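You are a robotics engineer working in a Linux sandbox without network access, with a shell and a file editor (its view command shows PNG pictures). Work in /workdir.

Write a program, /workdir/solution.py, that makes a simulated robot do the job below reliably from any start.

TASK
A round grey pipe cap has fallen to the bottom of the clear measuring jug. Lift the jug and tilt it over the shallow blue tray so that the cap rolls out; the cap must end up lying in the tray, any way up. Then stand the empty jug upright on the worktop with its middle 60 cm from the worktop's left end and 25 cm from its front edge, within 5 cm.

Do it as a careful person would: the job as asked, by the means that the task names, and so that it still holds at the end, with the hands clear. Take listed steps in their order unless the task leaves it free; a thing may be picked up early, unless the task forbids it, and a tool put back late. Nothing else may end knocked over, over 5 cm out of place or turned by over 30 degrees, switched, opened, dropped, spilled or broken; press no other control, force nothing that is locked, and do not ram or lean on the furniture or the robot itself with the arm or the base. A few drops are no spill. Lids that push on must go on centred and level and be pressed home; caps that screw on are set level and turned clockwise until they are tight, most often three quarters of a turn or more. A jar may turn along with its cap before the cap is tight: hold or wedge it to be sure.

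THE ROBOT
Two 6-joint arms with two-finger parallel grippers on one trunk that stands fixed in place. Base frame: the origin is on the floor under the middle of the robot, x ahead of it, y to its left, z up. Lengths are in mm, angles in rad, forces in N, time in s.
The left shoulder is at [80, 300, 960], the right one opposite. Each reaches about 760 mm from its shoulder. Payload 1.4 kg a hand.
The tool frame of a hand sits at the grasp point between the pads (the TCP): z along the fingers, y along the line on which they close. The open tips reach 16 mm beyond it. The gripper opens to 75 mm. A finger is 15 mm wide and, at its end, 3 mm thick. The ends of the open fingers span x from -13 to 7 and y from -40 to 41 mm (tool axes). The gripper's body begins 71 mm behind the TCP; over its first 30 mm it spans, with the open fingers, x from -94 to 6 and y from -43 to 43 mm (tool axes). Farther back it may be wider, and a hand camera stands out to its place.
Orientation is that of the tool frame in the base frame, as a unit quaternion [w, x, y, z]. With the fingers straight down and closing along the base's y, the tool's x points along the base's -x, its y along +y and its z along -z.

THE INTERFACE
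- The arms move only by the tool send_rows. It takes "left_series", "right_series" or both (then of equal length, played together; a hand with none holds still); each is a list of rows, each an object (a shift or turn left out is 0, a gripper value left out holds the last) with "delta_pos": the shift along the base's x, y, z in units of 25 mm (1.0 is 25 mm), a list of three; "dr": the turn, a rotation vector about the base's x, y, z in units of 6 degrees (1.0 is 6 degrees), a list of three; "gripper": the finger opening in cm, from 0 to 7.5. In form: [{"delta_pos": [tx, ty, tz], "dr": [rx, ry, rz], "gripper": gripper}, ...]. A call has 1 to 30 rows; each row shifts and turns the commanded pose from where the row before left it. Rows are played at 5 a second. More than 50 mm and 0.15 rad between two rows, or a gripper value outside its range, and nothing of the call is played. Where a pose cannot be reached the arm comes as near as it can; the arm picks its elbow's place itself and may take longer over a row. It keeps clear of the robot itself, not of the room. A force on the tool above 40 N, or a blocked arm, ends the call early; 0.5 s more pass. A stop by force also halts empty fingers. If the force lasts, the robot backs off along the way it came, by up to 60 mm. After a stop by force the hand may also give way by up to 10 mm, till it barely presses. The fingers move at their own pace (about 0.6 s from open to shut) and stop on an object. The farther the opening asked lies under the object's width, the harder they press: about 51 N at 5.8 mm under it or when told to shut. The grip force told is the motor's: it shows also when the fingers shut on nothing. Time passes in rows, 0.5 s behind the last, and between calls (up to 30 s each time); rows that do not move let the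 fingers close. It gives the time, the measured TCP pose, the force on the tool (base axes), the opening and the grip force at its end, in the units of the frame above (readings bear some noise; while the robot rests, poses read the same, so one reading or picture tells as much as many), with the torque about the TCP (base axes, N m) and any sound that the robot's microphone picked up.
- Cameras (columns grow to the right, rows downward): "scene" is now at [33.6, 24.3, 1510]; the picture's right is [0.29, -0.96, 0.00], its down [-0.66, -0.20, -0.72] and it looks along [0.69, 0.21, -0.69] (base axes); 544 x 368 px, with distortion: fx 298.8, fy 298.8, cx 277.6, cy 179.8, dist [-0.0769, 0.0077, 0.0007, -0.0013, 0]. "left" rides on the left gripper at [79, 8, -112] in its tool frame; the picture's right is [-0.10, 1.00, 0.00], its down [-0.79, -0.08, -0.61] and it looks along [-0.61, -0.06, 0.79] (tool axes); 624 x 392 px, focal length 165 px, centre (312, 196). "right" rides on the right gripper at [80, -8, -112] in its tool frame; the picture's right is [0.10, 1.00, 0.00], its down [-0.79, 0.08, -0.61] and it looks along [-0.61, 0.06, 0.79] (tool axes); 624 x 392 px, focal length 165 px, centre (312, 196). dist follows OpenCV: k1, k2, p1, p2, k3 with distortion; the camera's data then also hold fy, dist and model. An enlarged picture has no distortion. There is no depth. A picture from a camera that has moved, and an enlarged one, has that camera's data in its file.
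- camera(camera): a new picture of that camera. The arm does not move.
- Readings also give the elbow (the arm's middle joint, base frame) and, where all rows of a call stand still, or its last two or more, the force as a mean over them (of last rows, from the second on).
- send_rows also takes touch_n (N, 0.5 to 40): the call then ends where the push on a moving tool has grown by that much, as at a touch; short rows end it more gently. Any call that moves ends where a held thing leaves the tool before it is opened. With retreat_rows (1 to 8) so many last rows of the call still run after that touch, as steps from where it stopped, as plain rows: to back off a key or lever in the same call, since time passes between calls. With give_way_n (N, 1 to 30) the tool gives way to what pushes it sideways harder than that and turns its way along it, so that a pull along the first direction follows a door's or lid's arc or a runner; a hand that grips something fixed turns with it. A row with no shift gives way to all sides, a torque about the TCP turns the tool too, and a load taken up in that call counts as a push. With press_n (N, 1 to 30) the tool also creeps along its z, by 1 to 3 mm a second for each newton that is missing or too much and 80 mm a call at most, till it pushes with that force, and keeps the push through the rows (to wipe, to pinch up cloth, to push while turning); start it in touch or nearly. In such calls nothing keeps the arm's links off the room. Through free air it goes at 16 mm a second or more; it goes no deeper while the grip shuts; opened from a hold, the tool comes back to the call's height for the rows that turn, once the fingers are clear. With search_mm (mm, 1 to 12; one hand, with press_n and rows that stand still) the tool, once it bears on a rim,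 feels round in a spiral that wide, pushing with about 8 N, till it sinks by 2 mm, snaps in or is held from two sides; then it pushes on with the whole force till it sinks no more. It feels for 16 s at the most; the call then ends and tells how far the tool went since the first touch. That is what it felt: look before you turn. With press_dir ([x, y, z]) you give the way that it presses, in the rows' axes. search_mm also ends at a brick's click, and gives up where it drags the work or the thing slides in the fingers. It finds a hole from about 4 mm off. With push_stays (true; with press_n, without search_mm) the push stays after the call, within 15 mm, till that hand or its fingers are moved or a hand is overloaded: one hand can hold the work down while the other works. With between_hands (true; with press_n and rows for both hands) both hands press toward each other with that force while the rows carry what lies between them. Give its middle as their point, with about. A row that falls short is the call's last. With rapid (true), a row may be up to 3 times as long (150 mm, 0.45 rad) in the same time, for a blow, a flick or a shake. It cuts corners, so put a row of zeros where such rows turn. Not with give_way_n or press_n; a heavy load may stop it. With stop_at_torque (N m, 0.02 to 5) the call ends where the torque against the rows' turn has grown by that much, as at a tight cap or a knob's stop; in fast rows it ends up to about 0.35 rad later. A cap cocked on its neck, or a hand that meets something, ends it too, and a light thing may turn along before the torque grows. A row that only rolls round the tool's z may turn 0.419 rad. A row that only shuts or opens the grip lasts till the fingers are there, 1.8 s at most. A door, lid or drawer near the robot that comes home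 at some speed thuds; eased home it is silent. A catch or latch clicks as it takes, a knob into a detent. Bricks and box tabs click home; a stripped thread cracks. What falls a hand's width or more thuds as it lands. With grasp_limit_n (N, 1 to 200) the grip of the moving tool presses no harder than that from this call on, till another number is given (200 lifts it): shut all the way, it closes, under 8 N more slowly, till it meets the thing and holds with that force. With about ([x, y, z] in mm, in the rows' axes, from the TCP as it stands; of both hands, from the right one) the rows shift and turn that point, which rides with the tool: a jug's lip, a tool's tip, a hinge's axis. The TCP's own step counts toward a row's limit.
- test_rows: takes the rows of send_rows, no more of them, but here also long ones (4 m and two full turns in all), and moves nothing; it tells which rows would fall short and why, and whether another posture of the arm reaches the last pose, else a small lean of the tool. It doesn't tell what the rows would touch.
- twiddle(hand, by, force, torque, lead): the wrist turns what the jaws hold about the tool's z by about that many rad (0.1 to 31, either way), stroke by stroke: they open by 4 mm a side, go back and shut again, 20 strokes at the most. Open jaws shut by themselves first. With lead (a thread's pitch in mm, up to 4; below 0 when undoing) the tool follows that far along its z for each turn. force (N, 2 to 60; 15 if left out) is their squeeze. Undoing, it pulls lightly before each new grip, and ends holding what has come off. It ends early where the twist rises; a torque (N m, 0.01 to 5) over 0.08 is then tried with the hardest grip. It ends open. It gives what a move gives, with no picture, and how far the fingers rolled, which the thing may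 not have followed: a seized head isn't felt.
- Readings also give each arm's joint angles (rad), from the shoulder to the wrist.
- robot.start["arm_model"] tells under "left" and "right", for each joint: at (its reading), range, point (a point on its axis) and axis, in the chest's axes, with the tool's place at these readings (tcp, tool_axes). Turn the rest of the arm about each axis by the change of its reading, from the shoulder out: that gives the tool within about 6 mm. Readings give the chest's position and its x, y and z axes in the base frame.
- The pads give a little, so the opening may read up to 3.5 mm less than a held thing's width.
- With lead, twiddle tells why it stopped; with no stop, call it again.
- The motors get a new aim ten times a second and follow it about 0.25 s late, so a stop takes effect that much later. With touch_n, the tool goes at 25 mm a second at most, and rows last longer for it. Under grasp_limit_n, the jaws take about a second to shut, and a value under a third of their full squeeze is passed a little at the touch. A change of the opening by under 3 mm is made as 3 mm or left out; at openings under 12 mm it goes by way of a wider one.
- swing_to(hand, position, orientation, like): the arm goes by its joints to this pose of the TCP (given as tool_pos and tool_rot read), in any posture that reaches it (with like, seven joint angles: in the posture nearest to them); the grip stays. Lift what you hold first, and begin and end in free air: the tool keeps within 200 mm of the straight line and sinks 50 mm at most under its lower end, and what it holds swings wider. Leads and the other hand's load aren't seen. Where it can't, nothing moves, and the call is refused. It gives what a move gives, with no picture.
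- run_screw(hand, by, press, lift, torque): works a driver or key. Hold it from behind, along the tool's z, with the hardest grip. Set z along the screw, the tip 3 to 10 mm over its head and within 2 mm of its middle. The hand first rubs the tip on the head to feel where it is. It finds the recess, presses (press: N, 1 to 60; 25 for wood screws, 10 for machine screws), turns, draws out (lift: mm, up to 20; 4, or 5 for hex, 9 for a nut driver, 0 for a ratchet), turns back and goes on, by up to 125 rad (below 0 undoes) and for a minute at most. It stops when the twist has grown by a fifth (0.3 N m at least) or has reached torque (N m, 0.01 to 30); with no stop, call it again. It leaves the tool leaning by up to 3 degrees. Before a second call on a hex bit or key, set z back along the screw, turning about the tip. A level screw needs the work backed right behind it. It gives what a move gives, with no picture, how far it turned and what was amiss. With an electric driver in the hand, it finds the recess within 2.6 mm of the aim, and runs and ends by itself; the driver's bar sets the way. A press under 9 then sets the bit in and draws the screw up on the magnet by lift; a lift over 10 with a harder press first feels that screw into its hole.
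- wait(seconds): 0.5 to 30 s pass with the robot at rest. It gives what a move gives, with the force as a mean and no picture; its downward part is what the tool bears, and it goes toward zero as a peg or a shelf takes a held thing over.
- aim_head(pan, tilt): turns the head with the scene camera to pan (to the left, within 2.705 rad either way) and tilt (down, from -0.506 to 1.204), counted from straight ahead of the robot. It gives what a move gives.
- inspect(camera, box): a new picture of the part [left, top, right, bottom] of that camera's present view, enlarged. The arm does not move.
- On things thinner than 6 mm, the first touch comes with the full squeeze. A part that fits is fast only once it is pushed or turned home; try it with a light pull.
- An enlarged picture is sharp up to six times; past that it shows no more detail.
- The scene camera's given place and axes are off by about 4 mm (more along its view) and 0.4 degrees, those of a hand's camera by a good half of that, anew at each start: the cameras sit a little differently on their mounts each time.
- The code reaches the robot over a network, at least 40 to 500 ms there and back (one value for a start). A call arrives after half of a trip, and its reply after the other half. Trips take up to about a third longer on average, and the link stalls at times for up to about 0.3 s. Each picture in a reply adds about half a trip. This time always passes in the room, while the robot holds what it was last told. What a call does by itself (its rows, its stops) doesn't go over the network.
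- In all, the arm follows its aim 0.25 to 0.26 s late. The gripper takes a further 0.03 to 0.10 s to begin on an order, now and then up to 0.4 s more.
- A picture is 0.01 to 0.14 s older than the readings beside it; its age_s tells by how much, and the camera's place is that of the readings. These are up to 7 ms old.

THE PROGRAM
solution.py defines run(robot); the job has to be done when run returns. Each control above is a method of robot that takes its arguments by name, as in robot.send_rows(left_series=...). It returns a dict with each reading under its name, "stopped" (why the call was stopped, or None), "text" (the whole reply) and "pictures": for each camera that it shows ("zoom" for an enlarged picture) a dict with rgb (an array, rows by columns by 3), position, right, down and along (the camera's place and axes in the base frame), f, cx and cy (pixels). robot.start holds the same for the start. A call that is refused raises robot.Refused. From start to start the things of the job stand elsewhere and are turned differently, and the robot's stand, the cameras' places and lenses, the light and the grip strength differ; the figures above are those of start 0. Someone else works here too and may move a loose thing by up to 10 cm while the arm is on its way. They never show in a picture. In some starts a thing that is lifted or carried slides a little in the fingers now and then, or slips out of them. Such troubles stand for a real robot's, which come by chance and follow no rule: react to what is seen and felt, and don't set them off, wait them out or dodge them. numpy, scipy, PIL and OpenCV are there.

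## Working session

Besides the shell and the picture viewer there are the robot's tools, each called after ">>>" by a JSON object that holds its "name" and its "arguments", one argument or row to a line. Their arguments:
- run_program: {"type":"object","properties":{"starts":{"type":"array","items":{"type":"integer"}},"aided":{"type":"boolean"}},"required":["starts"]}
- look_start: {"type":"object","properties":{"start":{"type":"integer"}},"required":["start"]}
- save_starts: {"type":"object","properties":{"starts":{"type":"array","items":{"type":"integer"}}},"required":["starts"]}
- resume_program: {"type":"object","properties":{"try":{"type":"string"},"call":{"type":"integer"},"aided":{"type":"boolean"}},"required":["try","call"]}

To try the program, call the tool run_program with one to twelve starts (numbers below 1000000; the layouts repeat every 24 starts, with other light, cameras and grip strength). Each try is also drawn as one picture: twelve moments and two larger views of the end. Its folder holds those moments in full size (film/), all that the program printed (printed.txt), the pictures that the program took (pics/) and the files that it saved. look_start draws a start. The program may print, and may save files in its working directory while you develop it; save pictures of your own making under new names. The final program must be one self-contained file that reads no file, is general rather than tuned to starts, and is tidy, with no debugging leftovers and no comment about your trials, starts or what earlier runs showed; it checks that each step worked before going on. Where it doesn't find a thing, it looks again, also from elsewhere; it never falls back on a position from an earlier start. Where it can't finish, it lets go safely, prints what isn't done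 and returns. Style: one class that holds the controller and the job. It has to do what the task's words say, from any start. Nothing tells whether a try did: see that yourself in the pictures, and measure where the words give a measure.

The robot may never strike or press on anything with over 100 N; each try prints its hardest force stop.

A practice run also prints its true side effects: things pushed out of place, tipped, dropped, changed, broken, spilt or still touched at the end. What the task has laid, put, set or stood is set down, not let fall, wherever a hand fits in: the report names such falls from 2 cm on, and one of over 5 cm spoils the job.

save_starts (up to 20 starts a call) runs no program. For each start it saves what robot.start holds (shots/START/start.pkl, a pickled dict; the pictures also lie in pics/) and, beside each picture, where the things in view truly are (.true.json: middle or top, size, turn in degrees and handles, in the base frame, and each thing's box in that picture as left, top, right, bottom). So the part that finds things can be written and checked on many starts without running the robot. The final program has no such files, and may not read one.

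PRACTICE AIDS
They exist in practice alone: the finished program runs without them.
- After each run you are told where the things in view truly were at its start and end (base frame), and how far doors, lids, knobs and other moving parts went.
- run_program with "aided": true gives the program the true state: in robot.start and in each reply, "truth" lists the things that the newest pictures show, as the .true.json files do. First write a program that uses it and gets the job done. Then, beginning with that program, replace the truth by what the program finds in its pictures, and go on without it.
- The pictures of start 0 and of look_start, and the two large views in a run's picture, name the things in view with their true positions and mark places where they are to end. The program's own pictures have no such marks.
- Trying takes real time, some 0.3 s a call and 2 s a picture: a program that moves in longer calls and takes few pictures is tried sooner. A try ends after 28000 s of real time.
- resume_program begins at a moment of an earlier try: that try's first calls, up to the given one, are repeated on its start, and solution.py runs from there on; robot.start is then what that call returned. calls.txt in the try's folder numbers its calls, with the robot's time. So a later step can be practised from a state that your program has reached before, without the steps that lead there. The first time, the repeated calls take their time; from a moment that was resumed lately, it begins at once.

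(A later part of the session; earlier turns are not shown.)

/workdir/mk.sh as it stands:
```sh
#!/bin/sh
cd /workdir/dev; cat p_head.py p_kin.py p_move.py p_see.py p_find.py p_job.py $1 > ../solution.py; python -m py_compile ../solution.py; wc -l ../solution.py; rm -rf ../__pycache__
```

```bash
cd /workdir && sed -n 640,930p solution.py; cat dev/dbg.py; cat dev/events.py
```

```text
        return place(pose, np.vstack([ring(radius, 0.0, angles), ring(radius, height, angles)]))

    def survey(self):
        """Find the tray, the worktop's corner, the jug and the cap, with both arms out of the way."""
        picture = self.snap("scene", self.around(self.standing(700, 0, 0), 900, 200))
        things = self.blue_things(picture)
        fits = [self.find_tray(picture, pose, 40, 90) for pose, _ in things]
        tray, score = max(fits, key=lambda found: found[1], default=(None, 0))
        if score < 0.6:
            raise self.Setback("the tray is not in sight")
        self.tray = tray
        self.clutter = [(pose, half, 55.0) for pose, half in things if norm(difference(pose, tray)[0]) > 80]
        if self.corner is None:
            self.corner = self.find_corner(picture)

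        guess, _ = self.find_jug(self.snap("scene", self.around(self.corner @ shift(240, -500), 430, 150)))
        picture = self.snap("scene", self.around(guess, 115, self.JUG_HEIGHT))
        jug, score = self.fit(picture, guess, guess[:3, 3], [8, 8, 0, 0, 0, 0.1])
        if score < 0.28:
            raise self.Setback("no standing jug is in sight")
        self.jug = jug

        picture = self.snap("scene", self.around(self.tray, 150, 30))
        self.tray, _ = self.find_tray(picture, self.tray, 10, 0, self.jug)
        self.cap_in_tray = self.grey_in_tray(picture) > 0.3 * self.CAP_SIZE ** 2
        self.poured = self.cap_in_tray or self.pours >= 2

    def look(self):
        """Survey the worktop, with the head turned other ways as long as something is missing."""
        for pan, tilt in self.HEAD_AIMS:
            try:
                self.ask("aim_head", pan=pan, tilt=tilt)
                return self.survey()
            except self.Setback as setback:
                missing = setback
        raise missing

    def sight_jug(self, hand, leeway, from_afar=False):
        """See the standing jug from the hand; that it stands on the worktop shows the tool's drift."""
        picture = self.snap(hand, self.around(self.jug, 120, self.JUG_HEIGHT) if from_afar else None)
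        tcp = self.tool(hand)[:3, 3]
        jug, score = self.fit(picture, self.jug, tcp, [leeway] * 3 + [0.06] * 3)
        if score < (0.27 if from_afar else 0.22):
            raise self.Setback("the jug is not where it was")
        levelling = np.append(np.zeros(3), np.cross(jug[:3, 2], Z))
        jug = nudged(jug, tcp, levelling)
        levelling[2] = self.WORKTOP - jug[2, 3]
        self.drift[hand] = self.drift[hand] + levelling
        self.jug = self.upright(jug)

    def sight_hold(self, hand):
        """Measure how the jug now lies in the fingers; gives the picture.

        From where it was pinched, the handle can only slide and turn in the plane of the pads.
        """
        picture = self.snap(hand)
        view, tcp = taken_along(picture, inv(self.tool(hand))), np.zeros(3)
        slide = np.concatenate(difference(np.eye(4), inv(self.hold) @ self.pinch)) * [1, 0, 1, 0, 1, 0]
        guess = nudged(inv(self.pinch), tcp, slide)
        jug, score = max(self.fit(view, guess, tcp, [6, 3, 6, 0.025, 0.06, 0.025], 600),
                         self.fit(view, guess, tcp, [16, 3, 16, 0.025, 0.22, 0.025], 3000),
                         key=lambda found: found[1])
        if score < 0.17:
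            raise self.Setback("the jug is not seen in the fingers")
        self.hold = inv(jug)
        return picture

    def held_jug(self, hand):
        return self.tool(hand) @ inv(self.hold)

    def tray_stayed(self, hand):
        """Follow the tray in the head's picture, as far as the arm leaves it in sight."""
        picture = self.snap("scene", self.around(self.tray, 220, 30))
        _, here = self.find_tray(picture, self.tray, 0, 0, self.held_jug(hand))
        tray, best = self.find_tray(picture, self.tray, 110, 10, self.held_jug(hand))
        moved = best > here + 0.06 and norm(difference(self.tray, tray)[0]) > 15
        if moved:
            self.tray = tray
        return not moved

    # ------------------------------------------------------------------ the job

    def close_in(self, hand, side, back, within, speed):
        """Steer the hand by its camera to that far before the handle."""
        for _ in range(4 if back else 2):
            target = self.jug @ self.grip(side, back)
            self.move(hand, target, speed)
            self.settle(hand, target, within / 2)
            self.sight_jug(hand, max(within, 8))
            step, vector = difference(self.tool(hand), self.jug @ self.grip(side, back))
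            if norm(step) < within and norm(vector) < within / 80:
                return
        if norm(step) > 1.6 * within:
            raise self.Setback("the fingers do not get round the handle")

    def pick(self, hand, side):
        """Pinch the handle and lift the jug."""
        self.set_fingers(hand, self.GRIP_OPENING)
        stages = self.jug @ self.grip(side, np.array([self.STAGING, self.NEAR_STAGING]))
        self.travel(hand, stages[np.minimum(self.slack(hand, stages), 1).argmax()])
        self.sight_jug(hand, 20, from_afar=True)
        self.close_in(hand, side, self.CLOSE_UP, within=12, speed=16)
        self.close_in(hand, side, self.AT_HANDLE, within=4, speed=8)
        self.close_in(hand, side, 0.0, within=7, speed=6)
        if not 5 < self.set_fingers(hand, 0) < 16:
            raise self.Setback("the fingers missed the handle")
        self.command[hand] = self.tool(hand)
        self.pinch = self.hold = inv(self.jug) @ self.tool(hand)
        self.sight_hold(hand)
        self.pinch = self.hold
        lifted = self.hover(self.upright(self.held_jug(hand))) @ self.hold
        self.move(hand, shift(z=15) @ lifted, speed=8)
        self.settle(hand, lifted, 4)

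    def carry(self, hand, end):
        """Bring the jug upright to just above this place, leg by leg."""
        start = self.held_jug(hand)
        step, vector = difference(start @ self.hold, end @ self.hold)
        legs = int(max(norm(step[:2]) / 110, norm(vector) / 0.6)) + 1
        way = self.carry_way(start, end, self.hold, 4 * legs + 1)
        if way[0, 2, 3] - self.tool(hand)[2, 3] > 10:
            self.move(hand, way[0], speed=8)
        for leg in range(legs):
            self.move(hand, way[4 * leg + 1:4 * leg + 5], speed=16, spin=0.08)
        self.settle(hand, way[-1], 4)

    def tilt(self, hand, yaws, last):
        """Tip the jug on or back to this tilt, clear above the tray."""
        first = np.arccos(min(self.held_jug(hand)[2, 2], 1.0))
        legs = int(abs(last - first) / rad(32)) + 1
        way = self.pour_way(*yaws, np.linspace(first, last, 6 * legs + 1)) @ self.hold
        if first > self.SAFE_TILT:
            self.move(hand, way[0], speed=6)
        for leg in range(legs):
            self.move(hand, way[6 * leg + 1:6 * leg + 7], speed=14, spin=0.07)

    def check_grip(self, hand):
        """The jug is only tipped on while the handle lies well between the pads; gives the picture."""
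        picture = self.sight_hold(hand)
        if abs(self.hold[1, 3]) > 13 or not 45 < self.hold[2, 3] < 100:
            raise self.Setback("the jug has slid in the fingers")
        return picture

    def pour(self, hand):
        """Tip the jug over the tray and right it again, unless this grip cannot reach there."""
        for _ in range(4):
            self.check_grip(hand)
            self.tray_stayed(hand)
            slack, *yaws = self.plan_pour(hand, self.hold, self.held_jug(hand))
            if slack < 0.7:
                return
            self.carry(hand, self.pour_way(*yaws, np.zeros(1))[0])
            if not self.tray_stayed(hand):
                continue
            self.check_grip(hand)
            self.attempt(self.empty_out, hand, yaws)
            if self.hold is not None:
                self.tilt(hand, yaws, 0.0)
            if self.hold is None or self.poured:
                return

    def empty_out(self, hand, yaws):
        """Tip the jug, lower its lip to the tray's floor and tip on slowly until the cap has left."""
        def low_way(first, last):
            return self.pour_way(*yaws, np.linspace(first, last, 6), low=True) @ self.hold

        self.tilt(hand, yaws, self.SAFE_TILT)
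        with_cap = self.cap_shade(self.check_grip(hand), self.held_jug(hand))
        if not self.tray_stayed(hand):
            raise self.Setback("the tray has been moved")
        self.pours += 1
        if self.pours > 1 and with_cap < self.EMPTY_SHADE:
            self.poured = True
            return
        self.settle(hand, self.pour_way(*yaws, np.array([self.SAFE_TILT]))[0] @ self.hold)
        tilt, further = self.LOW_TILT, self.FULL_TILT
        self.move(hand, low_way(tilt, further)[0], speed=5, spin=0.03)
        self.check_grip(hand)
        self.settle(hand, low_way(tilt, further)[0], tries=2)
        while True:
            self.move(hand, low_way(tilt, further)[1:], speed=3, spin=0.009)
            self.ask("wait", seconds=1.0)
            shade = self.cap_shade(self.sight_hold(hand), self.held_jug(hand))
            if shade < max(with_cap - 0.03, self.EMPTY_SHADE):
                self.poured = True
                return
            tilt, further = further, further + rad(6)
            if further > self.UTMOST_TILT or self.slack(hand, low_way(tilt, further)).min() < 0.3:
                raise self.Setback("the cap has not left the jug")

    def hold_for_standing(self, hand):
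        """Measure the hold, and let a jug that has slid lean as far as the hand needs to clear the worktop."""
        self.attempt(self.sight_hold, hand)
        leans, side = rad(np.arange(0, 21, 2)), np.sign(self.hold[1, 2])
        holds = shift(z=self.FOOT_RADIUS * np.sin(leans)) @ turn(X, -side * leans) @ self.hold
        clearance = (place(holds, self.HAND_BALLS[:, :3])[..., 2] - self.HAND_BALLS[:, 3]).min(-1)
        self.hold = holds[np.minimum(clearance, 14).argmax()]

    def next_spot(self, hand):
        """The goal if the jug is empty and this grip gets it there, else a place to grip it anew."""
        jug = self.held_jug(hand)
        slack, spot = self.plan_goal(hand, self.hold, jug) if self.poured else (0, None)
        return spot if slack >= 0.7 else self.plan_relay(hand, self.hold, jug)[1]

    def stand(self, hand):
        """Take the jug to its next place and set it down there."""
        self.hold_for_standing(hand)
        spot = self.next_spot(hand)
        self.carry(hand, spot)
        self.hold_for_standing(hand)
        self.settle(hand, self.hover(spot) @ self.hold, 4)
        self.let_go(hand, spot)

    def let_go(self, hand, spot):
        """Lower the jug until the arm no longer sags under its command, and open the fingers."""
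        pose = spot @ self.hold
        for lower in (2, 8, 14, 20, 26):
            self.attempt(self.move, hand, shift(z=-lower) @ pose, speed=4, spin=0.02, origin=self.command[hand])
            if self.command[hand][2, 3] - self.tool(hand)[2, 3] < 7:
                break
        self.jug, self.hold = spot, None
        self.set_fingers(hand, self.GRIP_OPENING)

    def withdraw(self, hand):
        """Back the empty hand away from the handle and take it to its resting place."""
        if self.state[hand + "_gripper_width"] > 3:
            self.set_fingers(hand, self.GRIP_OPENING)
        tool = self.tool(hand)
        backward = -unit(tool[:2, 2])
        backs = np.linspace(0, max(self.STAGING - abs((inv(self.jug) @ tool)[1, 3]), 0), 8)
        way = shift(*np.outer(backward, backs), self.approach_rise(backs)) @ tool
        clear = np.minimum.accumulate((self.slack(hand, way) > 0.3) | (backs < 50))
        self.attempt(self.move, hand, way[clear], speed=12)
        self.travel(hand, self.rest_pose(hand))

    def attempt(self, step, *arguments, **options):
        """Do a step and tell whether it worked."""
        try:
            step(*arguments, **options)
            return True
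        except self.Setback as setback:
            print(f"Setback: {setback}.")
            return False

    def handle_jug(self, hand, side):
        """Do as much of the job as one grip allows; whatever happens, end with the hand empty and at rest."""
        if self.attempt(self.pick, hand, side) and not self.poured:
            self.attempt(self.pour, hand)
        for _ in range(2):
            if self.hold is not None:
                self.attempt(self.stand, hand)
        if self.hold is not None:
            self.let_go(hand, self.upright(self.held_jug(hand)))
        self.attempt(self.withdraw, hand)

    def jug_in_place(self):
        return norm(place(self.jug, self.JUG_MIDDLE)[0, :2] - self.goal()[:2]) < self.GOAL_LEEWAY

    def run(self):
        placed = False
        try:
            for hand in self.HANDS:
                rest, tool = self.rest_pose(hand), self.tool(hand)
                raised = shift(z=rest[2, 3] - 10 - tool[2, 3]) @ tool
                self.attempt(self.move, hand, [raised, rest], speed=30, spin=0.12)
            self.look()
            for _ in range(self.MOST_GRIPS):
                self.handle_jug(*self.choose_grip())
                self.look()
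                placed = self.poured and self.jug_in_place()
                if placed:
                    break
        except self.Setback as setback:
            print(f"Stopped: {setback}.")
        if not self.cap_in_tray:
            print("Not done: the cap is not seen in the tray.")
        if not placed:
            print("Not done: the empty jug is not seen at its place.")
        if placed and self.cap_in_tray:
            print("The cap lies in the tray and the jug stands at its place.")


def run(robot):
    JugJob(robot).run()


# ---- development wrapper
import pickle, sys, functools
def run(robot):
    np.set_printoptions(precision=1,suppress=True,linewidth=170)
    out=sys.stdout; sys.stdout=open('log.txt','w',buffering=1); data=[]; s=JugJob(robot); stack=[]
    def T(n): return {t['name']:t for t in s.state.get('truth',[])}.get(n)
    def rel(H):
        side=np.sign(H[1,2]); z=H[:3,2]; y=H[:3,1]
        return np.array([H[0,3],H[1,3]*side,H[2,3],np.degrees(-np.arcsin(z[2])),np.degrees(np.arcsin(z[0])),np.degrees(np.arcsin(y[2]))])
    def note(tag,hand=None,extra=''):
        j=T('measuring jug'); c=T('pipe end cap'); t=T('blue parts tray'); e=''
        if hand and s.hold is not None:
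            J=s.held_jug(hand); e=' w %.1f tilt %.0f lip %.0f'%(s.state[hand+'_gripper_width'],np.degrees(np.arccos(min(J[2,2],1))),place(J,s.LIP)[0,2]-906)
            if j: e+=' err %s'%(place(J,np.array([[15,0,72.5]]))[0]-j['centre']).round(0)
        f=lambda t:'%d,%d,%d/%d/%d'%(*t['centre'],t['yaw'],t['tilt']) if t else '-'
        print('%.0f'%s.state['time'],tag,extra,e,('| J %s C %s T %s'%(f(j),f(c),f(t))) if j else '')
    def wrap(name,after):
        f=getattr(s,name)
        def g(*a,**k):
            stack.append(name)
            try: r=f(*a,**k)
            except s.Setback as e:
                if name in('move',): note('!! '+str(e),None,[l for l in s.state['text'].split('\n') if 'row' in l])
                raise
            finally: stack.pop()
            after(r,*a,**k); return r
        setattr(s,name,g)
    last={}
    wrap('fit',lambda r,*a,**k:r[1]>data[-1].get('score',-1) and (last.update(score=r[1]) or data[-1].update(fit=r[0],score=r[1])))
    wrap('snap',lambda r,cam,*a:data.append(dict(tag=stack[-1],stack=list(stack),cam=cam,pic=r,truth=s.state.get('truth'),tools={h:s.tool(h) for h in s.HANDS},hold=s.hold,jug=s.jug,tray=s.tray,time=s.state['time'])))
    wrap('find_tray',lambda r,*a:last.update(tray=r[1]))
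    wrap('grey_in_tray',lambda r,*a:last.update(grey=r))
    wrap('cap_shade',lambda r,*a:print('   shade %.3f'%r))
    wrap('survey',lambda r:note('survey',None,'jug %s %.0f (%.2f) tray %s %.0f (%.2f) goal %s grey %.0f'%(s.jug[:2,3],np.degrees(heading(s.jug)),last['score'],s.tray[:2,3],np.degrees(heading(s.tray)),last['tray'],s.goal()[:2],last['grey'])))
    wrap('sight_jug',lambda r,h,l,**k:note('sight',h,'%.2f %s drift %.0f %s'%(last['score'],rel(inv(s.jug)@s.tool(h)),s.drift[h][2],np.degrees(s.drift[h][3:5]))))
    wrap('sight_hold',lambda r,h:note('hold',h,'%.2f %s'%(last['score'],rel(s.hold))))
    wrap('tray_stayed',lambda r,h:note('tray',h,'%s %.2f %s'%(r,last['tray'],s.tray[:2,3])))
    wrap('choose_grip',lambda r:print('GRIP',r))
    wrap('plan_pour',lambda r,*a:stack[-1:]==['pour'] and print('   pour %.1f %.0f %.0f'%(r[0],*np.degrees(r[1:]))))
    wrap('next_spot',lambda r,h:print('   spot',r[:2,3],'%.0f'%np.degrees(heading(r))))
    wrap('move',lambda r,h,*a,**k:stack and stack[-1] in('empty_out','tilt','carry','stand','let_go','withdraw') and note('  '+stack[-1],h,'lead %.0f'%(s.command[h][2,3]-s.tool(h)[2,3])))
    for n in('pour','let_go','empty_out','tilt','carry','stand','withdraw','pick','settle','travel'): wrap(n,lambda *a,**k:None)
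    try: s.run()
    finally:
        pickle.dump(data,open('data.pkl','wb')); sys.stdout=out
        print(' | '.join(l.strip() for l in open('log.txt') if l.startswith(('Set','Not','The','GRIP','Stop'))))
import sys,glob,re,numpy as np
for d in sorted(sum([glob.glob('runs/'+a) for a in sys.argv[1:]],[])):
    L=open(d+'/log.txt').read().split('\n')
    ev=[]; holds=[]; sight=[]; surv=[]; trays=[]; shades=[]; pours=[]; greys=[]; lips=[]
    prev=None; pj=None; leads=[]
    for l in L:
        m=re.search(r'\| J (\S+) C (\S+) T (\S+)',l)
        J=np.array([float(x) for x in re.split('[,/]',m.group(1))]) if m else None
        T=np.array([float(x) for x in re.split('[,/]',m.group(3))]) if m and m.group(3)!='-' else None
        w=l.split()
        if len(w)>1 and w[1]=='hold':
            h=np.array([float(x) for x in re.search(r'\[(.*?)\]',l).group(1).split()]); holds.append(float(w[2]))
            if prev is not None and (np.linalg.norm(h[:3]-prev[:3])>5 or np.abs(h[3:]-prev[3:]).max()>4): ev.append('slide@%s%s'%(w[0],np.round(h-prev).astype(int).tolist()))
            prev=h
        if len(w)>1 and w[1] in('sight','survey'):
            prev=None
            if J is not None:
                if pj is not None and np.linalg.norm(J[:2]-pj[:2])>8: ev.append('moved@%s%s'%(w[0],(J-pj)[[0,1,3]].tolist()))
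                pj=J
            if w[1]=='sight': sight.append(float(w[2]))
            else:
                s=re.findall(r'\((.*?)\)',l); surv.append(float(s[0])); greys.append(int(re.search(r'grey (\d+)',l).group(1)))
        elif len(w)>1 and w[1]=='hold': pj=None
        if len(w)>1 and w[1]=='tray': trays.append(w[2][0]+w[3])
        if w[:1]==['shade']: shades.append(w[1])
        if w[:1]==['pour']: pours.append(w[1])
        if len(w)>1 and w[1]=='empty_out': lips.append(re.search(r'lip (\S+)',l).group(1))
        if l.startswith(('Setback','Not')): ev.append(l)
    print(d[5:],'h%.2f s%.2f v%.2f'%(min(holds or [0]),min(sight or [0]),min(surv or [0])),' '.join(trays),'sh',' '.join(shades),'p',' '.join(pours),'lip',' '.join(lips[:2]),'g',greys[-1:],' '.join(ev))
```

```bash
cd /workdir && ./mk.sh dbg.py && ls runs | tail -5
```

```text
971 ../solution.py
014_start118
014_start119
014_start120
014_start121
014_start122
```

>>> {"name": "run_program", "arguments": {
  "starts": [200,201,202,203,204,205,206,207,208,209,210,211],
  "aided": true
}}

```text
start 200: the program ran to its end; ended at 154 s after 117 calls; force stops 0; side effects: none; picture: runs/015_start200/film.png
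truly, at the start (base frame, mm): measuring jug middle [530.0, 56.0, 978.0], turned -90.0 degrees; blue parts tray middle [646.0, 291.0, 916.0], turned -38.0 degrees; long worktop top [640.0, -300.0, 906.0], turned -90.0 degrees; pipe end cap middle [530.0, 71.0, 926.0], turned -90.0 degrees; parts tray top [646.0, 291.0, 910.0], turned -38.0 degrees; microfibre cloth middle [588.0, -511.0, 922.0], its own corners [[632.0, -439.0, 909.0], [670.0, -534.0, 913.0], [606.0, -631.0, 922.0], [578.0, -465.0, 931.0]], 43% lying open; far left unit top drawer middle [616.0, 141.0, 759.0], slid to 0.0 (shut 0.0, open 420.0); inner left unit top drawer middle [607.0, -535.0, 759.0], slid to 0.0 (shut 0.0, open 420.0)
truly, at the end (base frame, mm): measuring jug middle [629.0, -162.0, 978.0], turned -99.0 degrees; blue parts tray middle [646.0, 292.0, 916.0], turned -38.0 degrees; long worktop top [640.0, -300.0, 906.0], turned -90.0 degrees; pipe end cap middle [632.0, 340.0, 931.0], turned -119.0 degrees; parts tray top [646.0, 292.0, 910.0], turned -38.0 degrees; microfibre cloth middle [588.0, -511.0, 922.0], its own corners [[632.0, -439.0, 909.0], [670.0, -534.0, 913.0], [606.0, -631.0, 922.0], [578.0, -465.0, 931.0]], 43% lying open; far left unit top drawer middle [616.0, 141.0, 759.0], slid to 0.0 (shut 0.0, open 420.0); inner left unit top drawer middle [607.0, -535.0, 759.0], slid to 0.0 (shut 0.0, open 420.0)
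truly, parts that move: far left unit top drawer slides from 0 (shut) to 420 (open) mm: 0 at the start, 0 to 0 on the way, 0 at the end; inner left unit top drawer slides from 0 (shut) to 420 (open) mm: 0 at the start, 0 to 0 on the way, 0 at the end; far left unit second drawer slides from 0 (shut) to 420 (open) mm: 0 at the start, 0 to 0 on the way, 0 at the end
GRIP ('left', 1) | GRIP ('right', 1) | The cap lies in the tray and the jug stands at its place.

start 201: the program ran to its end; ended at 108 s after 73 calls; force stops 0; side effects: none; picture: runs/015_start201/film.png
truly, at the start (base frame, mm): measuring jug middle [530.0, -124.0, 978.0], turned -90.0 degrees; blue parts tray middle [563.0, 114.0, 916.0], turned -54.0 degrees; pipe end cap middle [530.0, -109.0, 926.0], turned -90.0 degrees; parts tray top [563.0, 114.0, 910.0], turned -54.0 degrees; microfibre cloth middle [588.0, -461.0, 922.0], its own corners [[632.0, -389.0, 909.0], [670.0, -484.0, 913.0], [606.0, -581.0, 922.0], [578.0, -415.0, 931.0]], 43% lying open; far left unit top drawer middle [616.0, 191.0, 759.0], slid to 0.0 (shut 0.0, open 420.0); inner left unit top drawer middle [607.0, -485.0, 759.0], slid to 0.0 (shut 0.0, open 420.0)
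truly, at the end (base frame, mm): measuring jug middle [633.0, -96.0, 978.0], turned -88.0 degrees; blue parts tray middle [564.0, 113.0, 916.0], turned -54.0 degrees; long worktop top [640.0, -250.0, 906.0], turned -90.0 degrees; pipe end cap middle [577.0, 136.0, 926.0], turned 163.0 degrees; parts tray top [564.0, 113.0, 910.0], turned -54.0 degrees; microfibre cloth middle [588.0, -461.0, 922.0], its own corners [[632.0, -389.0, 909.0], [670.0, -484.0, 913.0], [606.0, -581.0, 922.0], [578.0, -415.0, 931.0]], 43% lying open; far left unit top drawer middle [616.0, 191.0, 759.0], slid to 0.0 (shut 0.0, open 420.0); inner left unit top drawer middle [607.0, -485.0, 759.0], slid to 0.0 (shut 0.0, open 420.0)
truly, parts that move: far left unit top drawer slides from 0 (shut) to 420 (open) mm: 0 at the start, 0 to 0 on the way, 0 at the end; inner left unit top drawer slides from 0 (shut) to 420 (open) mm: 0 at the start, 0 to 0 on the way, 0 at the end
GRIP ('right', 1) | The cap lies in the tray and the jug stands at its place.

start 202: the program ran to its end; ended at 174 s after 147 calls; force stops 0; side effects: none; picture: runs/015_start202/film.png
truly, at the start (base frame, mm): measuring jug middle [530.0, -181.0, 978.0], turned -90.0 degrees; blue parts tray middle [600.0, 148.0, 916.0], turned 78.0 degrees; long worktop top [640.0, -300.0, 906.0], turned -90.0 degrees; pipe end cap middle [530.0, -166.0, 926.0], turned -90.0 degrees; parts tray top [600.0, 148.0, 910.0], turned 78.0 degrees; microfibre cloth middle [588.0, -511.0, 922.0], its own corners [[632.0, -439.0, 909.0], [670.0, -534.0, 913.0], [606.0, -631.0, 922.0], [578.0, -465.0, 931.0]], 43% lying open; far left unit top drawer middle [616.0, 141.0, 759.0], slid to 0.0 (shut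 0.0, open 420.0); inner left unit top drawer middle [607.0, -535.0, 759.0], slid to 0.0 (shut 0.0, open 420.0)
truly, at the end (base frame, mm): measuring jug middle [636.0, -157.0, 978.0], turned -118.0 degrees; blue parts tray middle [600.0, 148.0, 916.0], turned 78.0 degrees; long worktop top [640.0, -300.0, 906.0], turned -90.0 degrees; pipe end cap middle [619.0, 150.0, 926.0], turned 167.0 degrees; parts tray top [600.0, 148.0, 910.0], turned 78.0 degrees; microfibre cloth middle [588.0, -511.0, 922.0], its own corners [[632.0, -439.0, 909.0], [670.0, -534.0, 913.0], [606.0, -631.0, 922.0], [578.0, -465.0, 931.0]], 43% lying open; inner left unit top drawer middle [607.0, -535.0, 759.0], slid to 0.0 (shut 0.0, open 420.0); far left unit top drawer middle [616.0, 141.0, 759.0], slid to 0.0 (shut 0.0, open 420.0)
truly, parts that move: far left unit top drawer slides from 0 (shut) to 420 (open) mm: 0 at the start, 0 to 0 on the way, 0 at the end; inner left unit top drawer slides from 0 (shut) to 420 (open) mm: 0 at the start, 0 to 0 on the way, 0 at the end
GRIP ('right', 1) | GRIP ('left', 1) | GRIP ('right', 1) | The cap lies in the tray and the jug stands at its place.

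start 203: the program ran to its end; ended at 105 s after 72 calls; force stops 0; side effects: none; picture: runs/015_start203/film.png
truly, at the start (base frame, mm): measuring jug middle [473.0, -15.0, 978.0], turned -90.0 degrees; blue parts tray middle [495.0, 236.0, 916.0], turned -146.0 degrees; long worktop top [640.0, -200.0, 906.0], turned -90.0 degrees; pipe end cap middle [473.0, 0.0, 926.0], turned -90.0 degrees; parts tray top [495.0, 236.0, 910.0], turned -146.0 degrees; microfibre cloth middle [588.0, -411.0, 922.0], its own corners [[632.0, -339.0, 909.0], [670.0, -434.0, 913.0], [606.0, -531.0, 922.0], [578.0, -365.0, 931.0]], 43% lying open; far left unit top drawer middle [616.0, 241.0, 759.0], slid to 0.0 (shut 0.0, open 420.0); inner left unit top drawer middle [607.0, -435.0, 759.0], slid to 0.0 (shut 0.0, open 420.0); far left unit second drawer middle [615.0, 241.0, 565.0], slid to 0.0 (shut 0.0, open 420.0)
truly, at the end (base frame, mm): measuring jug middle [625.0, -56.0, 978.0], turned -126.0 degrees; blue parts tray middle [494.0, 237.0, 916.0], turned -146.0 degrees; long worktop top [640.0, -200.0, 906.0], turned -90.0 degrees; pipe end cap middle [477.0, 239.0, 926.0], turned 26.0 degrees; parts tray top [494.0, 237.0, 910.0], turned -146.0 degrees; microfibre cloth middle [588.0, -411.0, 922.0], its own corners [[632.0, -339.0, 909.0], [670.0, -434.0, 913.0], [606.0, -531.0, 922.0], [578.0, -365.0, 931.0]], 43% lying open; inner left unit top drawer middle [607.0, -435.0, 759.0], slid to 0.0 (shut 0.0, open 420.0); far left unit top drawer middle [616.0, 241.0, 759.0], slid to 0.0 (shut 0.0, open 420.0)
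truly, parts that move: far left unit top drawer slides from 0 (shut) to 420 (open) mm: 0 at the start, 0 to 0 on the way, 0 at the end; inner left unit top drawer slides from 0 (shut) to 420 (open) mm: 0 at the start, 0 to 0 on the way, 0 at the end; far left unit second drawer slides from 0 (shut) to 420 (open) mm: 0 at the start, 0 to 0 on the way, 0 at the end
GRIP ('left', 1) | The cap lies in the tray and the jug stands at its place.

start 204: the program ran to its end; ended at 194 s after 147 calls; force stops 0; side effects: none; picture: runs/015_start204/film.png
truly, at the start (base frame, mm): measuring jug middle [477.0, -115.0, 978.0], turned -90.0 degrees; blue parts tray middle [499.0, 227.0, 916.0], turned -12.0 degrees; long worktop top [690.0, -300.0, 906.0], turned -90.0 degrees; pipe end cap middle [477.0, -100.0, 926.0], turned -90.0 degrees; parts tray top [499.0, 227.0, 910.0], turned -12.0 degrees; microfibre cloth middle [638.0, -511.0, 922.0], its own corners [[682.0, -439.0, 909.0], [720.0, -534.0, 913.0], [656.0, -631.0, 922.0], [628.0, -465.0, 931.0]], 43% lying open; far left unit top drawer middle [666.0, 141.0, 759.0], slid to 0.0 (shut 0.0, open 420.0); inner left unit top drawer middle [657.0, -535.0, 759.0], slid to 0.0 (shut 0.0, open 420.0)
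truly, at the end (base frame, mm): measuring jug middle [677.0, -153.0, 978.0], turned -99.0 degrees; blue parts tray middle [499.0, 228.0, 916.0], turned -12.0 degrees; long worktop top [690.0, -300.0, 906.0], turned -90.0 degrees; pipe end cap middle [477.0, 264.0, 931.0], turned -1.0 degrees; parts tray top [499.0, 228.0, 910.0], turned -12.0 degrees; microfibre cloth middle [638.0, -511.0, 922.0], its own corners [[682.0, -439.0, 909.0], [720.0, -534.0, 913.0], [656.0, -631.0, 922.0], [628.0, -465.0, 931.0]], 43% lying open
truly, parts that move: far left unit top drawer slides from 0 (shut) to 420 (open) mm: 0 at the start, 0 to 0 on the way, 0 at the end; inner left unit top drawer slides from 0 (shut) to 420 (open) mm: 0 at the start, 0 to 0 on the way, 0 at the end
GRIP ('right', 1) | GRIP ('left', 1) | GRIP ('right', 1) | The cap lies in the tray and the jug stands at its place.

start 205: the program ran to its end; ended at 126 s after 78 calls; force stops 0; side effects: none; picture: runs/015_start205/film.png
truly, at the start (base frame, mm): measuring jug middle [455.0, -165.0, 978.0], turned -90.0 degrees; blue parts tray middle [547.0, 120.0, 916.0], turned -49.0 degrees; long worktop top [640.0, -350.0, 906.0], turned -90.0 degrees; pipe end cap middle [455.0, -150.0, 926.0], turned -90.0 degrees; parts tray top [547.0, 120.0, 910.0], turned -49.0 degrees; microfibre cloth middle [588.0, -561.0, 922.0], its own corners [[632.0, -489.0, 909.0], [670.0, -584.0, 913.0], [606.0, -681.0, 922.0], [578.0, -515.0, 931.0]], 43% lying open; far left unit top drawer middle [616.0, 91.0, 759.0], slid to 0.0 (shut 0.0, open 420.0); inner left unit top drawer middle [607.0, -585.0, 759.0], slid to 0.0 (shut 0.0, open 420.0)
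truly, at the end (base frame, mm): measuring jug middle [626.0, -209.0, 978.0], turned -86.0 degrees; blue parts tray middle [547.0, 120.0, 916.0], turned -49.0 degrees; long worktop top [640.0, -350.0, 906.0], turned -90.0 degrees; pipe end cap middle [536.0, 122.0, 926.0], turned 168.0 degrees; parts tray top [547.0, 120.0, 910.0], turned -49.0 degrees; microfibre cloth middle [588.0, -561.0, 922.0], its own corners [[632.0, -489.0, 909.0], [670.0, -584.0, 913.0], [606.0, -681.0, 922.0], [578.0, -515.0, 931.0]], 43% lying open
truly, parts that move: far left unit top drawer slides from 0 (shut) to 420 (open) mm: 0 at the start, 0 to 0 on the way, 0 at the end; inner left unit top drawer slides from 0 (shut) to 420 (open) mm: 0 at the start, 0 to 0 on the way, 0 at the end
GRIP ('right', 1) | The cap lies in the tray and the jug stands at its place.

start 206: the program ran to its end; ended at 189 s after 164 calls; force stops 0; side effects: none; picture: runs/015_start206/film.png
truly, at the start (base frame, mm): measuring jug middle [562.0, -165.0, 978.0], turned -90.0 degrees; blue parts tray middle [575.0, 198.0, 916.0], turned -54.0 degrees; long worktop top [740.0, -350.0, 906.0], turned -90.0 degrees; pipe end cap middle [562.0, -150.0, 926.0], turned -90.0 degrees; parts tray top [575.0, 198.0, 910.0], turned -54.0 degrees; microfibre cloth middle [688.0, -561.0, 922.0], its own corners [[732.0, -489.0, 909.0], [770.0, -584.0, 913.0], [706.0, -681.0, 922.0], [678.0, -515.0, 931.0]], 43% lying open; far left unit top drawer middle [716.0, 91.0, 759.0], slid to 0.0 (shut 0.0, open 420.0); inner left unit top drawer middle [707.0, -585.0, 759.0], slid to 0.0 (shut 0.0, open 420.0)
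truly, at the end (base frame, mm): measuring jug middle [729.0, -207.0, 978.0], turned -106.0 degrees; blue parts tray middle [575.0, 198.0, 916.0], turned -54.0 degrees; long worktop top [740.0, -350.0, 906.0], turned -90.0 degrees; pipe end cap middle [554.0, 232.0, 926.0], turned 109.0 degrees; parts tray top [575.0, 198.0, 910.0], turned -54.0 degrees; microfibre cloth middle [688.0, -561.0, 922.0], its own corners [[732.0, -489.0, 909.0], [770.0, -584.0, 913.0], [706.0, -681.0, 922.0], [678.0, -515.0, 931.0]], 43% lying open
truly, parts that move: far left unit top drawer slides from 0 (shut) to 420 (open) mm: 0 at the start, 0 to 0 on the way, 0 at the end; inner left unit top drawer slides from 0 (shut) to 420 (open) mm: 0 at the start, 0 to 0 on the way, 0 at the end
GRIP ('right', 1) | GRIP ('left', 1) | GRIP ('right', 1) | Setback: the jug is not where it was. | GRIP ('right', 1) | The cap lies in the tray and the jug stands at its place.

start 207: the program ran to its end; ended at 120 s after 101 calls; force stops 0; side effects: none; picture: runs/015_start207/film.png
truly, at the start (base frame, mm): measuring jug middle [530.0, 15.0, 978.0], turned -90.0 degrees; blue parts tray middle [596.0, 203.0, 916.0], turned 1.0 degrees; long worktop top [640.0, -300.0, 906.0], turned -90.0 degrees; pipe end cap middle [530.0, 30.0, 926.0], turned -90.0 degrees; parts tray top [596.0, 203.0, 910.0], turned 1.0 degrees; microfibre cloth middle [588.0, -511.0, 922.0], its own corners [[632.0, -439.0, 909.0], [670.0, -534.0, 913.0], [606.0, -631.0, 922.0], [578.0, -465.0, 931.0]], 43% lying open; far left unit top drawer middle [616.0, 141.0, 759.0], slid to 0.0 (shut 0.0, open 420.0); inner left unit top drawer middle [607.0, -535.0, 759.0], slid to 0.0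 (shut 0.0, open 420.0)
truly, at the end (base frame, mm): measuring jug middle [627.0, -151.0, 978.0], turned -97.0 degrees; blue parts tray middle [596.0, 204.0, 916.0], turned 1.0 degrees; long worktop top [640.0, -300.0, 906.0], turned -90.0 degrees; pipe end cap middle [658.0, 245.0, 931.0], turned 0.0 degrees; parts tray top [596.0, 204.0, 910.0], turned 1.0 degrees; microfibre cloth middle [588.0, -511.0, 922.0], its own corners [[632.0, -439.0, 909.0], [670.0, -534.0, 913.0], [606.0, -631.0, 922.0], [578.0, -465.0, 931.0]], 43% lying open; inner left unit top drawer middle [607.0, -535.0, 759.0], slid to 0.0 (shut 0.0, open 420.0); far left unit top drawer middle [616.0, 141.0, 759.0], slid to 0.0 (shut 0.0, open 420.0)
truly, parts that move: far left unit top drawer slides from 0 (shut) to 420 (open) mm: 0 at the start, 0 to 0 on the way, 0 at the end; inner left unit top drawer slides from 0 (shut) to 420 (open) mm: 0 at the start, 0 to 0 on the way, 0 at the end
GRIP ('left', 1) | GRIP ('right', 1) | The cap lies in the tray and the jug stands at its place.

start 208: the program ran to its end; ended at 118 s after 76 calls; force stops 0; side effects: none; picture: runs/015_start208/film.png
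truly, at the start (base frame, mm): measuring jug middle [530.0, -158.0, 978.0], turned -90.0 degrees; blue parts tray middle [571.0, 74.0, 916.0], turned -96.0 degrees; pipe end cap middle [530.0, -143.0, 926.0], turned -90.0 degrees; parts tray top [571.0, 74.0, 910.0], turned -96.0 degrees; microfibre cloth middle [588.0, -511.0, 922.0], its own corners [[632.0, -439.0, 909.0], [670.0, -534.0, 913.0], [606.0, -631.0, 922.0], [578.0, -465.0, 931.0]], 43% lying open; far left unit top drawer middle [616.0, 141.0, 759.0], slid to 0.0 (shut 0.0, open 420.0); inner left unit top drawer middle [607.0, -535.0, 759.0], slid to 0.0 (shut 0.0, open 420.0)
truly, at the end (base frame, mm): measuring jug middle [640.0, -155.0, 978.0], turned -78.0 degrees; blue parts tray middle [580.0, 77.0, 916.0], turned -95.0 degrees; long worktop top [640.0, -300.0, 906.0], turned -90.0 degrees; pipe end cap middle [568.0, 93.0, 926.0], turned 163.0 degrees; parts tray top [580.0, 77.0, 910.0], turned -95.0 degrees; microfibre cloth middle [588.0, -511.0, 922.0], its own corners [[632.0, -439.0, 909.0], [670.0, -534.0, 913.0], [606.0, -631.0, 922.0], [578.0, -465.0, 931.0]], 43% lying open; inner left unit top drawer middle [607.0, -535.0, 759.0], slid to 0.0 (shut 0.0, open 420.0); far left unit top drawer middle [616.0, 141.0, 759.0], slid to 0.0 (shut 0.0, open 420.0)
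truly, parts that move: far left unit top drawer slides from 0 (shut) to 420 (open) mm: 0 at the start, 0 to 0 on the way, 0 at the end; inner left unit top drawer slides from 0 (shut) to 420 (open) mm: 0 at the start, 0 to 0 on the way, 0 at the end
GRIP ('right', 1) | The cap lies in the tray and the jug stands at its place.

start 209: the program ran to its end; ended at 123 s after 75 calls; force stops 0; side effects: none; picture: runs/015_start209/film.png
truly, at the start (base frame, mm): measuring jug middle [530.0, -107.0, 978.0], turned -90.0 degrees; blue parts tray middle [486.0, 140.0, 916.0], turned 22.0 degrees; long worktop top [640.0, -250.0, 906.0], turned -90.0 degrees; pipe end cap middle [530.0, -92.0, 926.0], turned -90.0 degrees; parts tray top [486.0, 140.0, 910.0], turned 22.0 degrees; microfibre cloth middle [588.0, -461.0, 922.0], its own corners [[632.0, -389.0, 909.0], [670.0, -484.0, 913.0], [606.0, -581.0, 922.0], [578.0, -415.0, 931.0]], 43% lying open; far left unit top drawer middle [616.0, 191.0, 759.0], slid to 0.0 (shut 0.0, open 420.0); inner left unit top drawer middle [607.0, -485.0, 759.0], slid to 0.0 (shut 0.0, open 420.0)
truly, at the end (base frame, mm): measuring jug middle [643.0, -94.0, 978.0], turned -57.0 degrees; blue parts tray middle [487.0, 140.0, 916.0], turned 22.0 degrees; long worktop top [640.0, -250.0, 906.0], turned -90.0 degrees; pipe end cap middle [475.0, 155.0, 926.0], turned -159.0 degrees; parts tray top [487.0, 140.0, 910.0], turned 22.0 degrees; microfibre cloth middle [588.0, -461.0, 922.0], its own corners [[632.0, -389.0, 909.0], [670.0, -484.0, 913.0], [606.0, -581.0, 922.0], [578.0, -415.0, 931.0]], 43% lying open; far left unit top drawer middle [616.0, 191.0, 759.0], slid to 0.0 (shut 0.0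, open 420.0); inner left unit top drawer middle [607.0, -485.0, 759.0], slid to 0.0 (shut 0.0, open 420.0)
truly, parts that move: far left unit top drawer slides from 0 (shut) to 420 (open) mm: 0 at the start, 0 to 0 on the way, 0 at the end; inner left unit top drawer slides from 0 (shut) to 420 (open) mm: 0 at the start, 0 to 0 on the way, 0 at the end
GRIP ('right', 1) | The cap lies in the tray and the jug stands at its place.

start 210: the program ran to its end; ended at 107 s after 74 calls; force stops 0; side effects: none; picture: runs/015_start210/film.png
truly, at the start (base frame, mm): measuring jug middle [530.0, -53.0, 978.0], turned -90.0 degrees; blue parts tray middle [499.0, 185.0, 916.0], turned 3.0 degrees; long worktop top [640.0, -200.0, 906.0], turned -90.0 degrees; pipe end cap middle [530.0, -38.0, 926.0], turned -90.0 degrees; parts tray top [499.0, 185.0, 910.0], turned 3.0 degrees; microfibre cloth middle [588.0, -411.0, 922.0], its own corners [[632.0, -339.0, 909.0], [670.0, -434.0, 913.0], [606.0, -531.0, 922.0], [578.0, -365.0, 931.0]], 43% lying open; far left unit top drawer middle [616.0, 241.0, 759.0], slid to 0.0 (shut 0.0, open 420.0); inner left unit top drawer middle [607.0, -435.0, 759.0], slid to 0.0 (shut 0.0, open 420.0); far left unit second drawer middle [615.0, 241.0, 565.0], slid to 0.0 (shut 0.0, open 420.0)
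truly, at the end (base frame, mm): measuring jug middle [636.0, -63.0, 978.0], turned -78.0 degrees; blue parts tray middle [503.0, 187.0, 916.0], turned 5.0 degrees; long worktop top [640.0, -200.0, 906.0], turned -90.0 degrees; pipe end cap middle [491.0, 212.0, 926.0], turned -161.0 degrees; parts tray top [503.0, 187.0, 910.0], turned 5.0 degrees; microfibre cloth middle [588.0, -411.0, 922.0], its own corners [[632.0, -339.0, 909.0], [670.0, -434.0, 913.0], [606.0, -531.0, 922.0], [578.0, -365.0, 931.0]], 43% lying open; far left unit top drawer middle [616.0, 241.0, 759.0], slid to 0.0 (shut 0.0, open 420.0); inner left unit top drawer middle [607.0, -435.0, 759.0], slid to 0.0 (shut 0.0, open 420.0)
truly, parts that move: far left unit top drawer slides from 0 (shut) to 420 (open) mm: 0 at the start, 0 to 0 on the way, 0 at the end; inner left unit top drawer slides from 0 (shut) to 420 (open) mm: 0 at the start, 0 to 0 on the way, 0 at the end; far left unit second drawer slides from 0 (shut) to 420 (open) mm: 0 at the start, 0 to 0 on the way, 0 at the end
GRIP ('right', 1) | The cap lies in the tray and the jug stands at its place.

start 211: the program ran to its end; ended at 93 s after 75 calls; force stops 0; side effects: none; picture: runs/015_start211/film.png
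truly, at the start (base frame, mm): measuring jug middle [432.0, -65.0, 978.0], turned -90.0 degrees; blue parts tray middle [509.0, 286.0, 916.0], turned -134.0 degrees; long worktop top [640.0, -250.0, 906.0], turned -90.0 degrees; pipe end cap middle [432.0, -50.0, 926.0], turned -90.0 degrees; parts tray top [509.0, 286.0, 910.0], turned -134.0 degrees; microfibre cloth middle [588.0, -461.0, 922.0], its own corners [[632.0, -389.0, 909.0], [670.0, -484.0, 913.0], [606.0, -581.0, 922.0], [578.0, -415.0, 931.0]], 43% lying open; far left unit top drawer middle [616.0, 191.0, 759.0], slid to 0.0 (shut 0.0, open 420.0); inner left unit top drawer middle [607.0, -485.0, 759.0], slid to 0.0 (shut 0.0, open 420.0)
truly, at the end (base frame, mm): measuring jug middle [619.0, -107.0, 978.0], turned -155.0 degrees; blue parts tray middle [508.0, 287.0, 916.0], turned -134.0 degrees; long worktop top [640.0, -250.0, 906.0], turned -90.0 degrees; pipe end cap middle [449.0, 270.0, 926.0], turned 88.0 degrees; parts tray top [508.0, 287.0, 910.0], turned -134.0 degrees; microfibre cloth middle [588.0, -461.0, 922.0], its own corners [[632.0, -389.0, 909.0], [670.0, -484.0, 913.0], [606.0, -581.0, 922.0], [578.0, -415.0, 931.0]], 43% lying open; inner left unit top drawer middle [607.0, -485.0, 759.0], slid to 0.0 (shut 0.0, open 420.0); far left unit top drawer middle [616.0, 191.0, 759.0], slid to 0.0 (shut 0.0, open 420.0)
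truly, parts that move: far left unit top drawer slides from 0 (shut) to 420 (open) mm: 0 at the start, 0 to 0 on the way, 0 at the end; inner left unit top drawer slides from 0 (shut) to 420 (open) mm: 0 at the start, 0 to 0 on the way, 0 at the end
GRIP ('left', 1) | The cap lies in the tray and the jug stands at its place.
```

```bash
cd /workdir && python dev/events.py '015*'; ls runs/015_start206; cat runs/015_start206/log.txt | tail -42
```

```text
015_start200 h0.29 s0.34 v0.46 T0.94 T0.18 T0.43 sh 0.155 -0.036 p 2.0 lip 21 11 g [1728] 
015_start201 h0.27 s0.35 v0.44 T1.00 T1.00 T0.81 sh 0.153 -0.048 p 1.3 lip 8 3 g [1676] 
015_start202 h0.28 s0.34 v0.44 T0.99 T0.99 T0.80 T0.41 sh 0.159 -0.027 p 0.2 1.4 lip 23 6 g [1784] 
015_start203 h0.29 s0.36 v0.47 T0.57 T0.43 T0.46 sh 0.197 -0.042 p 2.3 lip 16 9 g [1784] slide@81[0, 3, -1, -4, 0, 0]
015_start204 h0.27 s0.32 v0.46 T0.93 T0.60 T0.41 T0.40 sh 0.214 -0.005 p 0.6 1.7 lip 13 10 g [1668] 
015_start205 h0.26 s0.33 v0.49 T0.98 T0.97 T0.73 sh 0.139 -0.011 p 1.7 lip 17 8 g [1736] slide@57[1, 3, 6, -4, 0, -1]
015_start206 h0.27 s0.34 v0.48 T0.99 T0.90 T0.46 T0.42 sh 0.226 -0.028 p -0.3 1.4 lip 15 9 g [1896] Setback: the jug is not where it was. moved@149[-9.0, -70.0, 0.0]
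015_start207 h0.27 s0.32 v0.46 T0.63 T0.50 T0.47 sh 0.175 -0.031 p 2.0 lip 21 10 g [908] 
015_start208 h0.25 s0.33 v0.44 T1.00 T1.00 T0.89 sh 0.123 -0.017 p 2.2 lip 17 5 g [1760] 
015_start209 h0.25 s0.34 v0.43 T0.99 T0.99 T0.85 sh 0.112 -0.013 p 2.2 lip 24 9 g [1660] slide@98[-2, 3, 0, -9, 2, 0]
015_start210 h0.27 s0.34 v0.42 T0.92 T0.92 T0.80 sh 0.140 0.008 p 1.2 lip 18 12 g [1576] 
015_start211 h0.27 s0.34 v0.44 T0.94 T0.29 T0.43 sh 0.158 -0.011 p 1.5 lip 14 8 g [1960] 
calls.txt
data.pkl
film
film.png
log.txt
pics
printed.txt
solution.py
80   tilt lead 39  w 9.3 tilt 56 lip 84 err [ 3.  3. -1.] | J 609,30,1023/-79/56 C 607,12,959/-91/60 T 575,198,916/-54/0
82   tilt lead 40  w 9.3 tilt 84 lip 45 err [ 3.  3. -1.] | J 628,83,1030/-41/84 C 640,38,982/-131/89 T 575,198,916/-54/0
82 hold 0.27 [97.8  2.3 73.1 23.5 -0.9  2. ]  w 9.3 tilt 84 lip 44 err [ 3.  4. -2.] | J 628,83,1030/-41/84 C 640,38,982/-131/89 T 575,198,916/-54/0
   shade 0.226
82 tray True 0.42 [574.9 199.2]  w 9.3 tilt 84 lip 44 err [ 3.  4. -2.] | J 628,83,1030/-41/84 C 640,38,982/-131/89 T 575,198,916/-54/0
87   empty_out lead 30  w 9.3 tilt 97 lip 15 err [ 4.  4. -3.] | J 626,104,1018/82/96 C 647,53,982/125/101 T 575,198,916/-54/0
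87 hold 0.31 [97.4  2.6 73.1 23.3 -0.9  1.9]  w 9.3 tilt 97 lip 15 err [ 3.  4. -3.] | J 626,104,1018/82/96 C 647,53,982/125/101 T 575,198,916/-54/0
100   empty_out lead 22  w 9.2 tilt 116 lip 9 err [ 3.  1. -3.] | J 625,145,1027/121/115 C 554,232,926/109/180 T 575,198,916/-54/0
102 hold 0.33 [97.4  1.5 71.9 23.2 -0.3  2.2]  w 9.2 tilt 116 lip 8 err [ 3.  2. -3.] | J 625,145,1026/121/115 C 554,232,926/109/180 T 575,198,916/-54/0
   shade -0.028
105   tilt lead 38  w 9.2 tilt 115 lip 50 err [ 3.  1. -2.] | J 621,141,1067/120/114 C 554,232,926/109/180 T 575,198,916/-54/0
108   tilt lead 25  w 9.2 tilt 89 lip 76 err [ 2.  1. -3.] | J 621,91,1070/-2/88 C 554,232,926/109/180 T 575,198,916/-54/0
111   tilt lead 22  w 9.2 tilt 58 lip 84 err [ 1.  2. -2.] | J 606,32,1028/-79/58 C 554,232,926/109/180 T 575,198,916/-54/0
113   tilt lead 19  w 9.2 tilt 30 lip 142 err [ 1.  2. -1.] | J 585,4,1028/-94/29 C 554,232,926/109/180 T 575,198,916/-54/0
115   tilt lead 19  w 9.2 tilt 0 lip 180 err [ 0.  2. -1.] | J 578,6,1016/-98/1 C 554,232,926/109/180 T 575,198,916/-54/0
115 hold 0.29 [96.6  2.  72.2 23.1 -0.8  2. ]  w 9.2 tilt 0 lip 181 err [ 0.  1. -1.] | J 578,6,1016/-98/1 C 554,232,926/109/180 T 575,198,916/-54/0
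   spot [557.9   0. ] -100
117   carry lead 14  w 9.2 tilt 1 lip 175 err [ 0.  1. -1.] | J 556,-17,1009/-97/1 C 554,232,926/109/180 T 575,198,916/-54/0
118 hold 0.32 [96.5  1.9 71.9 23.1 -1.   2.3]  w 9.2 tilt 0 lip 170 err [ 1.  1. -2.] | J 554,-16,1005/-97/1 C 554,232,926/109/180 T 575,198,916/-54/0
122   let_go lead -1  w 9.2 tilt 1 lip 143 err [ 2.  2. -2.] | J 555,-17,979/-97/1 C 554,232,926/109/180 T 575,198,916/-54/0
128   withdraw lead 10  | J 555,-16,978/-97/0 C 554,232,926/109/180 T 575,198,916/-54/0
132 survey jug [553.7  -0.2] -95 (0.52) tray [573.9 200.4] -54 (0.99) goal [ 727.9 -193.1] grey 1852  | J 555,-16,978/-97/0 C 554,232,926/109/180 T 575,198,916/-54/0
GRIP ('right', 1)
139 sight 0.43 [ 113.3 -159.2   90.6   22.6   -4.8   -0. ] drift -9 [ 1.5 -0.1]  | J 555,-16,978/-97/0 C 554,232,926/109/180 T 575,198,916/-54/0
Setback: the jug is not where it was.
145   withdraw lead 7  | J 546,-86,978/-97/0 C 554,232,926/109/180 T 575,198,916/-54/0
149 survey jug [544.5 -69.4] -96 (0.51) tray [573.9 200.4] 126 (0.99) goal [ 727.9 -193.1] grey 1884  | J 546,-86,978/-97/0 C 554,232,926/109/180 T 575,198,916/-54/0
GRIP ('right', 1)
155 sight 0.47 [ 112.5 -162.4   95.2   24.9   -5.1   -0.3] drift -5 [1.3 1. ]  | J 546,-86,978/-97/0 C 554,232,926/109/180 T 575,198,916/-54/0
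157 sight 0.42 [ 97.7 -82.8  71.2  23.1  -0.5  -0.3] drift -4 [1.3 0.6]  | J 546,-86,978/-97/0 C 554,232,926/109/180 T 575,198,916/-54/0
159 sight 0.36 [ 96.2 -42.8  68.4  22.1   2.    0.6] drift -6 [ 1.9 -0.2]  | J 546,-86,978/-97/0 C 554,232,926/109/180 T 575,198,916/-54/0
163 sight 0.34 [96.5  2.7 72.3 23.1 -0.5  0.4] drift -5 [ 2.1 -0. ]  | J 546,-86,978/-97/0 C 554,232,926/109/180 T 575,198,916/-54/0
165 hold 0.29 [96.4  3.9 72.6 23.3 -1.6  1.7]  w 9.4 tilt 1 lip 144 err [-5.  2.  0.] | J 546,-85,979/-96/1 C 554,232,926/109/180 T 575,198,916/-54/0
168 hold 0.28 [96.2  4.5 72.2 23.5 -2.   2. ]  w 9.3 tilt 1 lip 168 err [-5.  3.  1.] | J 546,-87,1002/-96/2 C 554,232,926/109/180 T 575,198,916/-54/0
   spot [ 730.6 -185.6] -110
171   carry lead 19  w 9.3 tilt 1 lip 179 err [-5.  4.  0.] | J 637,-144,1011/-101/1 C 554,232,926/109/180 T 575,198,916/-54/0
173   carry lead 19  w 9.3 tilt 0 lip 170 err [-5.  6.  0.] | J 731,-204,1003/-106/1 C 554,232,926/109/180 T 575,198,916/-54/0
173 hold 0.30 [95.   2.4 72.2 23.3 -1.1  2.1]  w 9.3 tilt 0 lip 170 err [-5.  4.  0.] | J 731,-204,1003/-106/1 C 554,232,926/109/180 T 575,198,916/-54/0
176   let_go lead -4  w 9.3 tilt 1 lip 144 err [-6.  6. -1.] | J 730,-207,980/-107/1 C 554,232,926/109/180 T 575,198,916/-54/0
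183   withdraw lead 7  | J 729,-207,978/-106/0 C 554,232,926/109/180 T 575,198,916/-54/0
186 survey jug [ 731.2 -192. ] -106 (0.51) tray [575.  198.8] 126 (0.99) goal [ 727.9 -193.1] grey 1896  | J 729,-207,978/-106/0 C 554,232,926/109/180 T 575,198,916/-54/0
The cap lies in the tray and the jug stands at its place.
```

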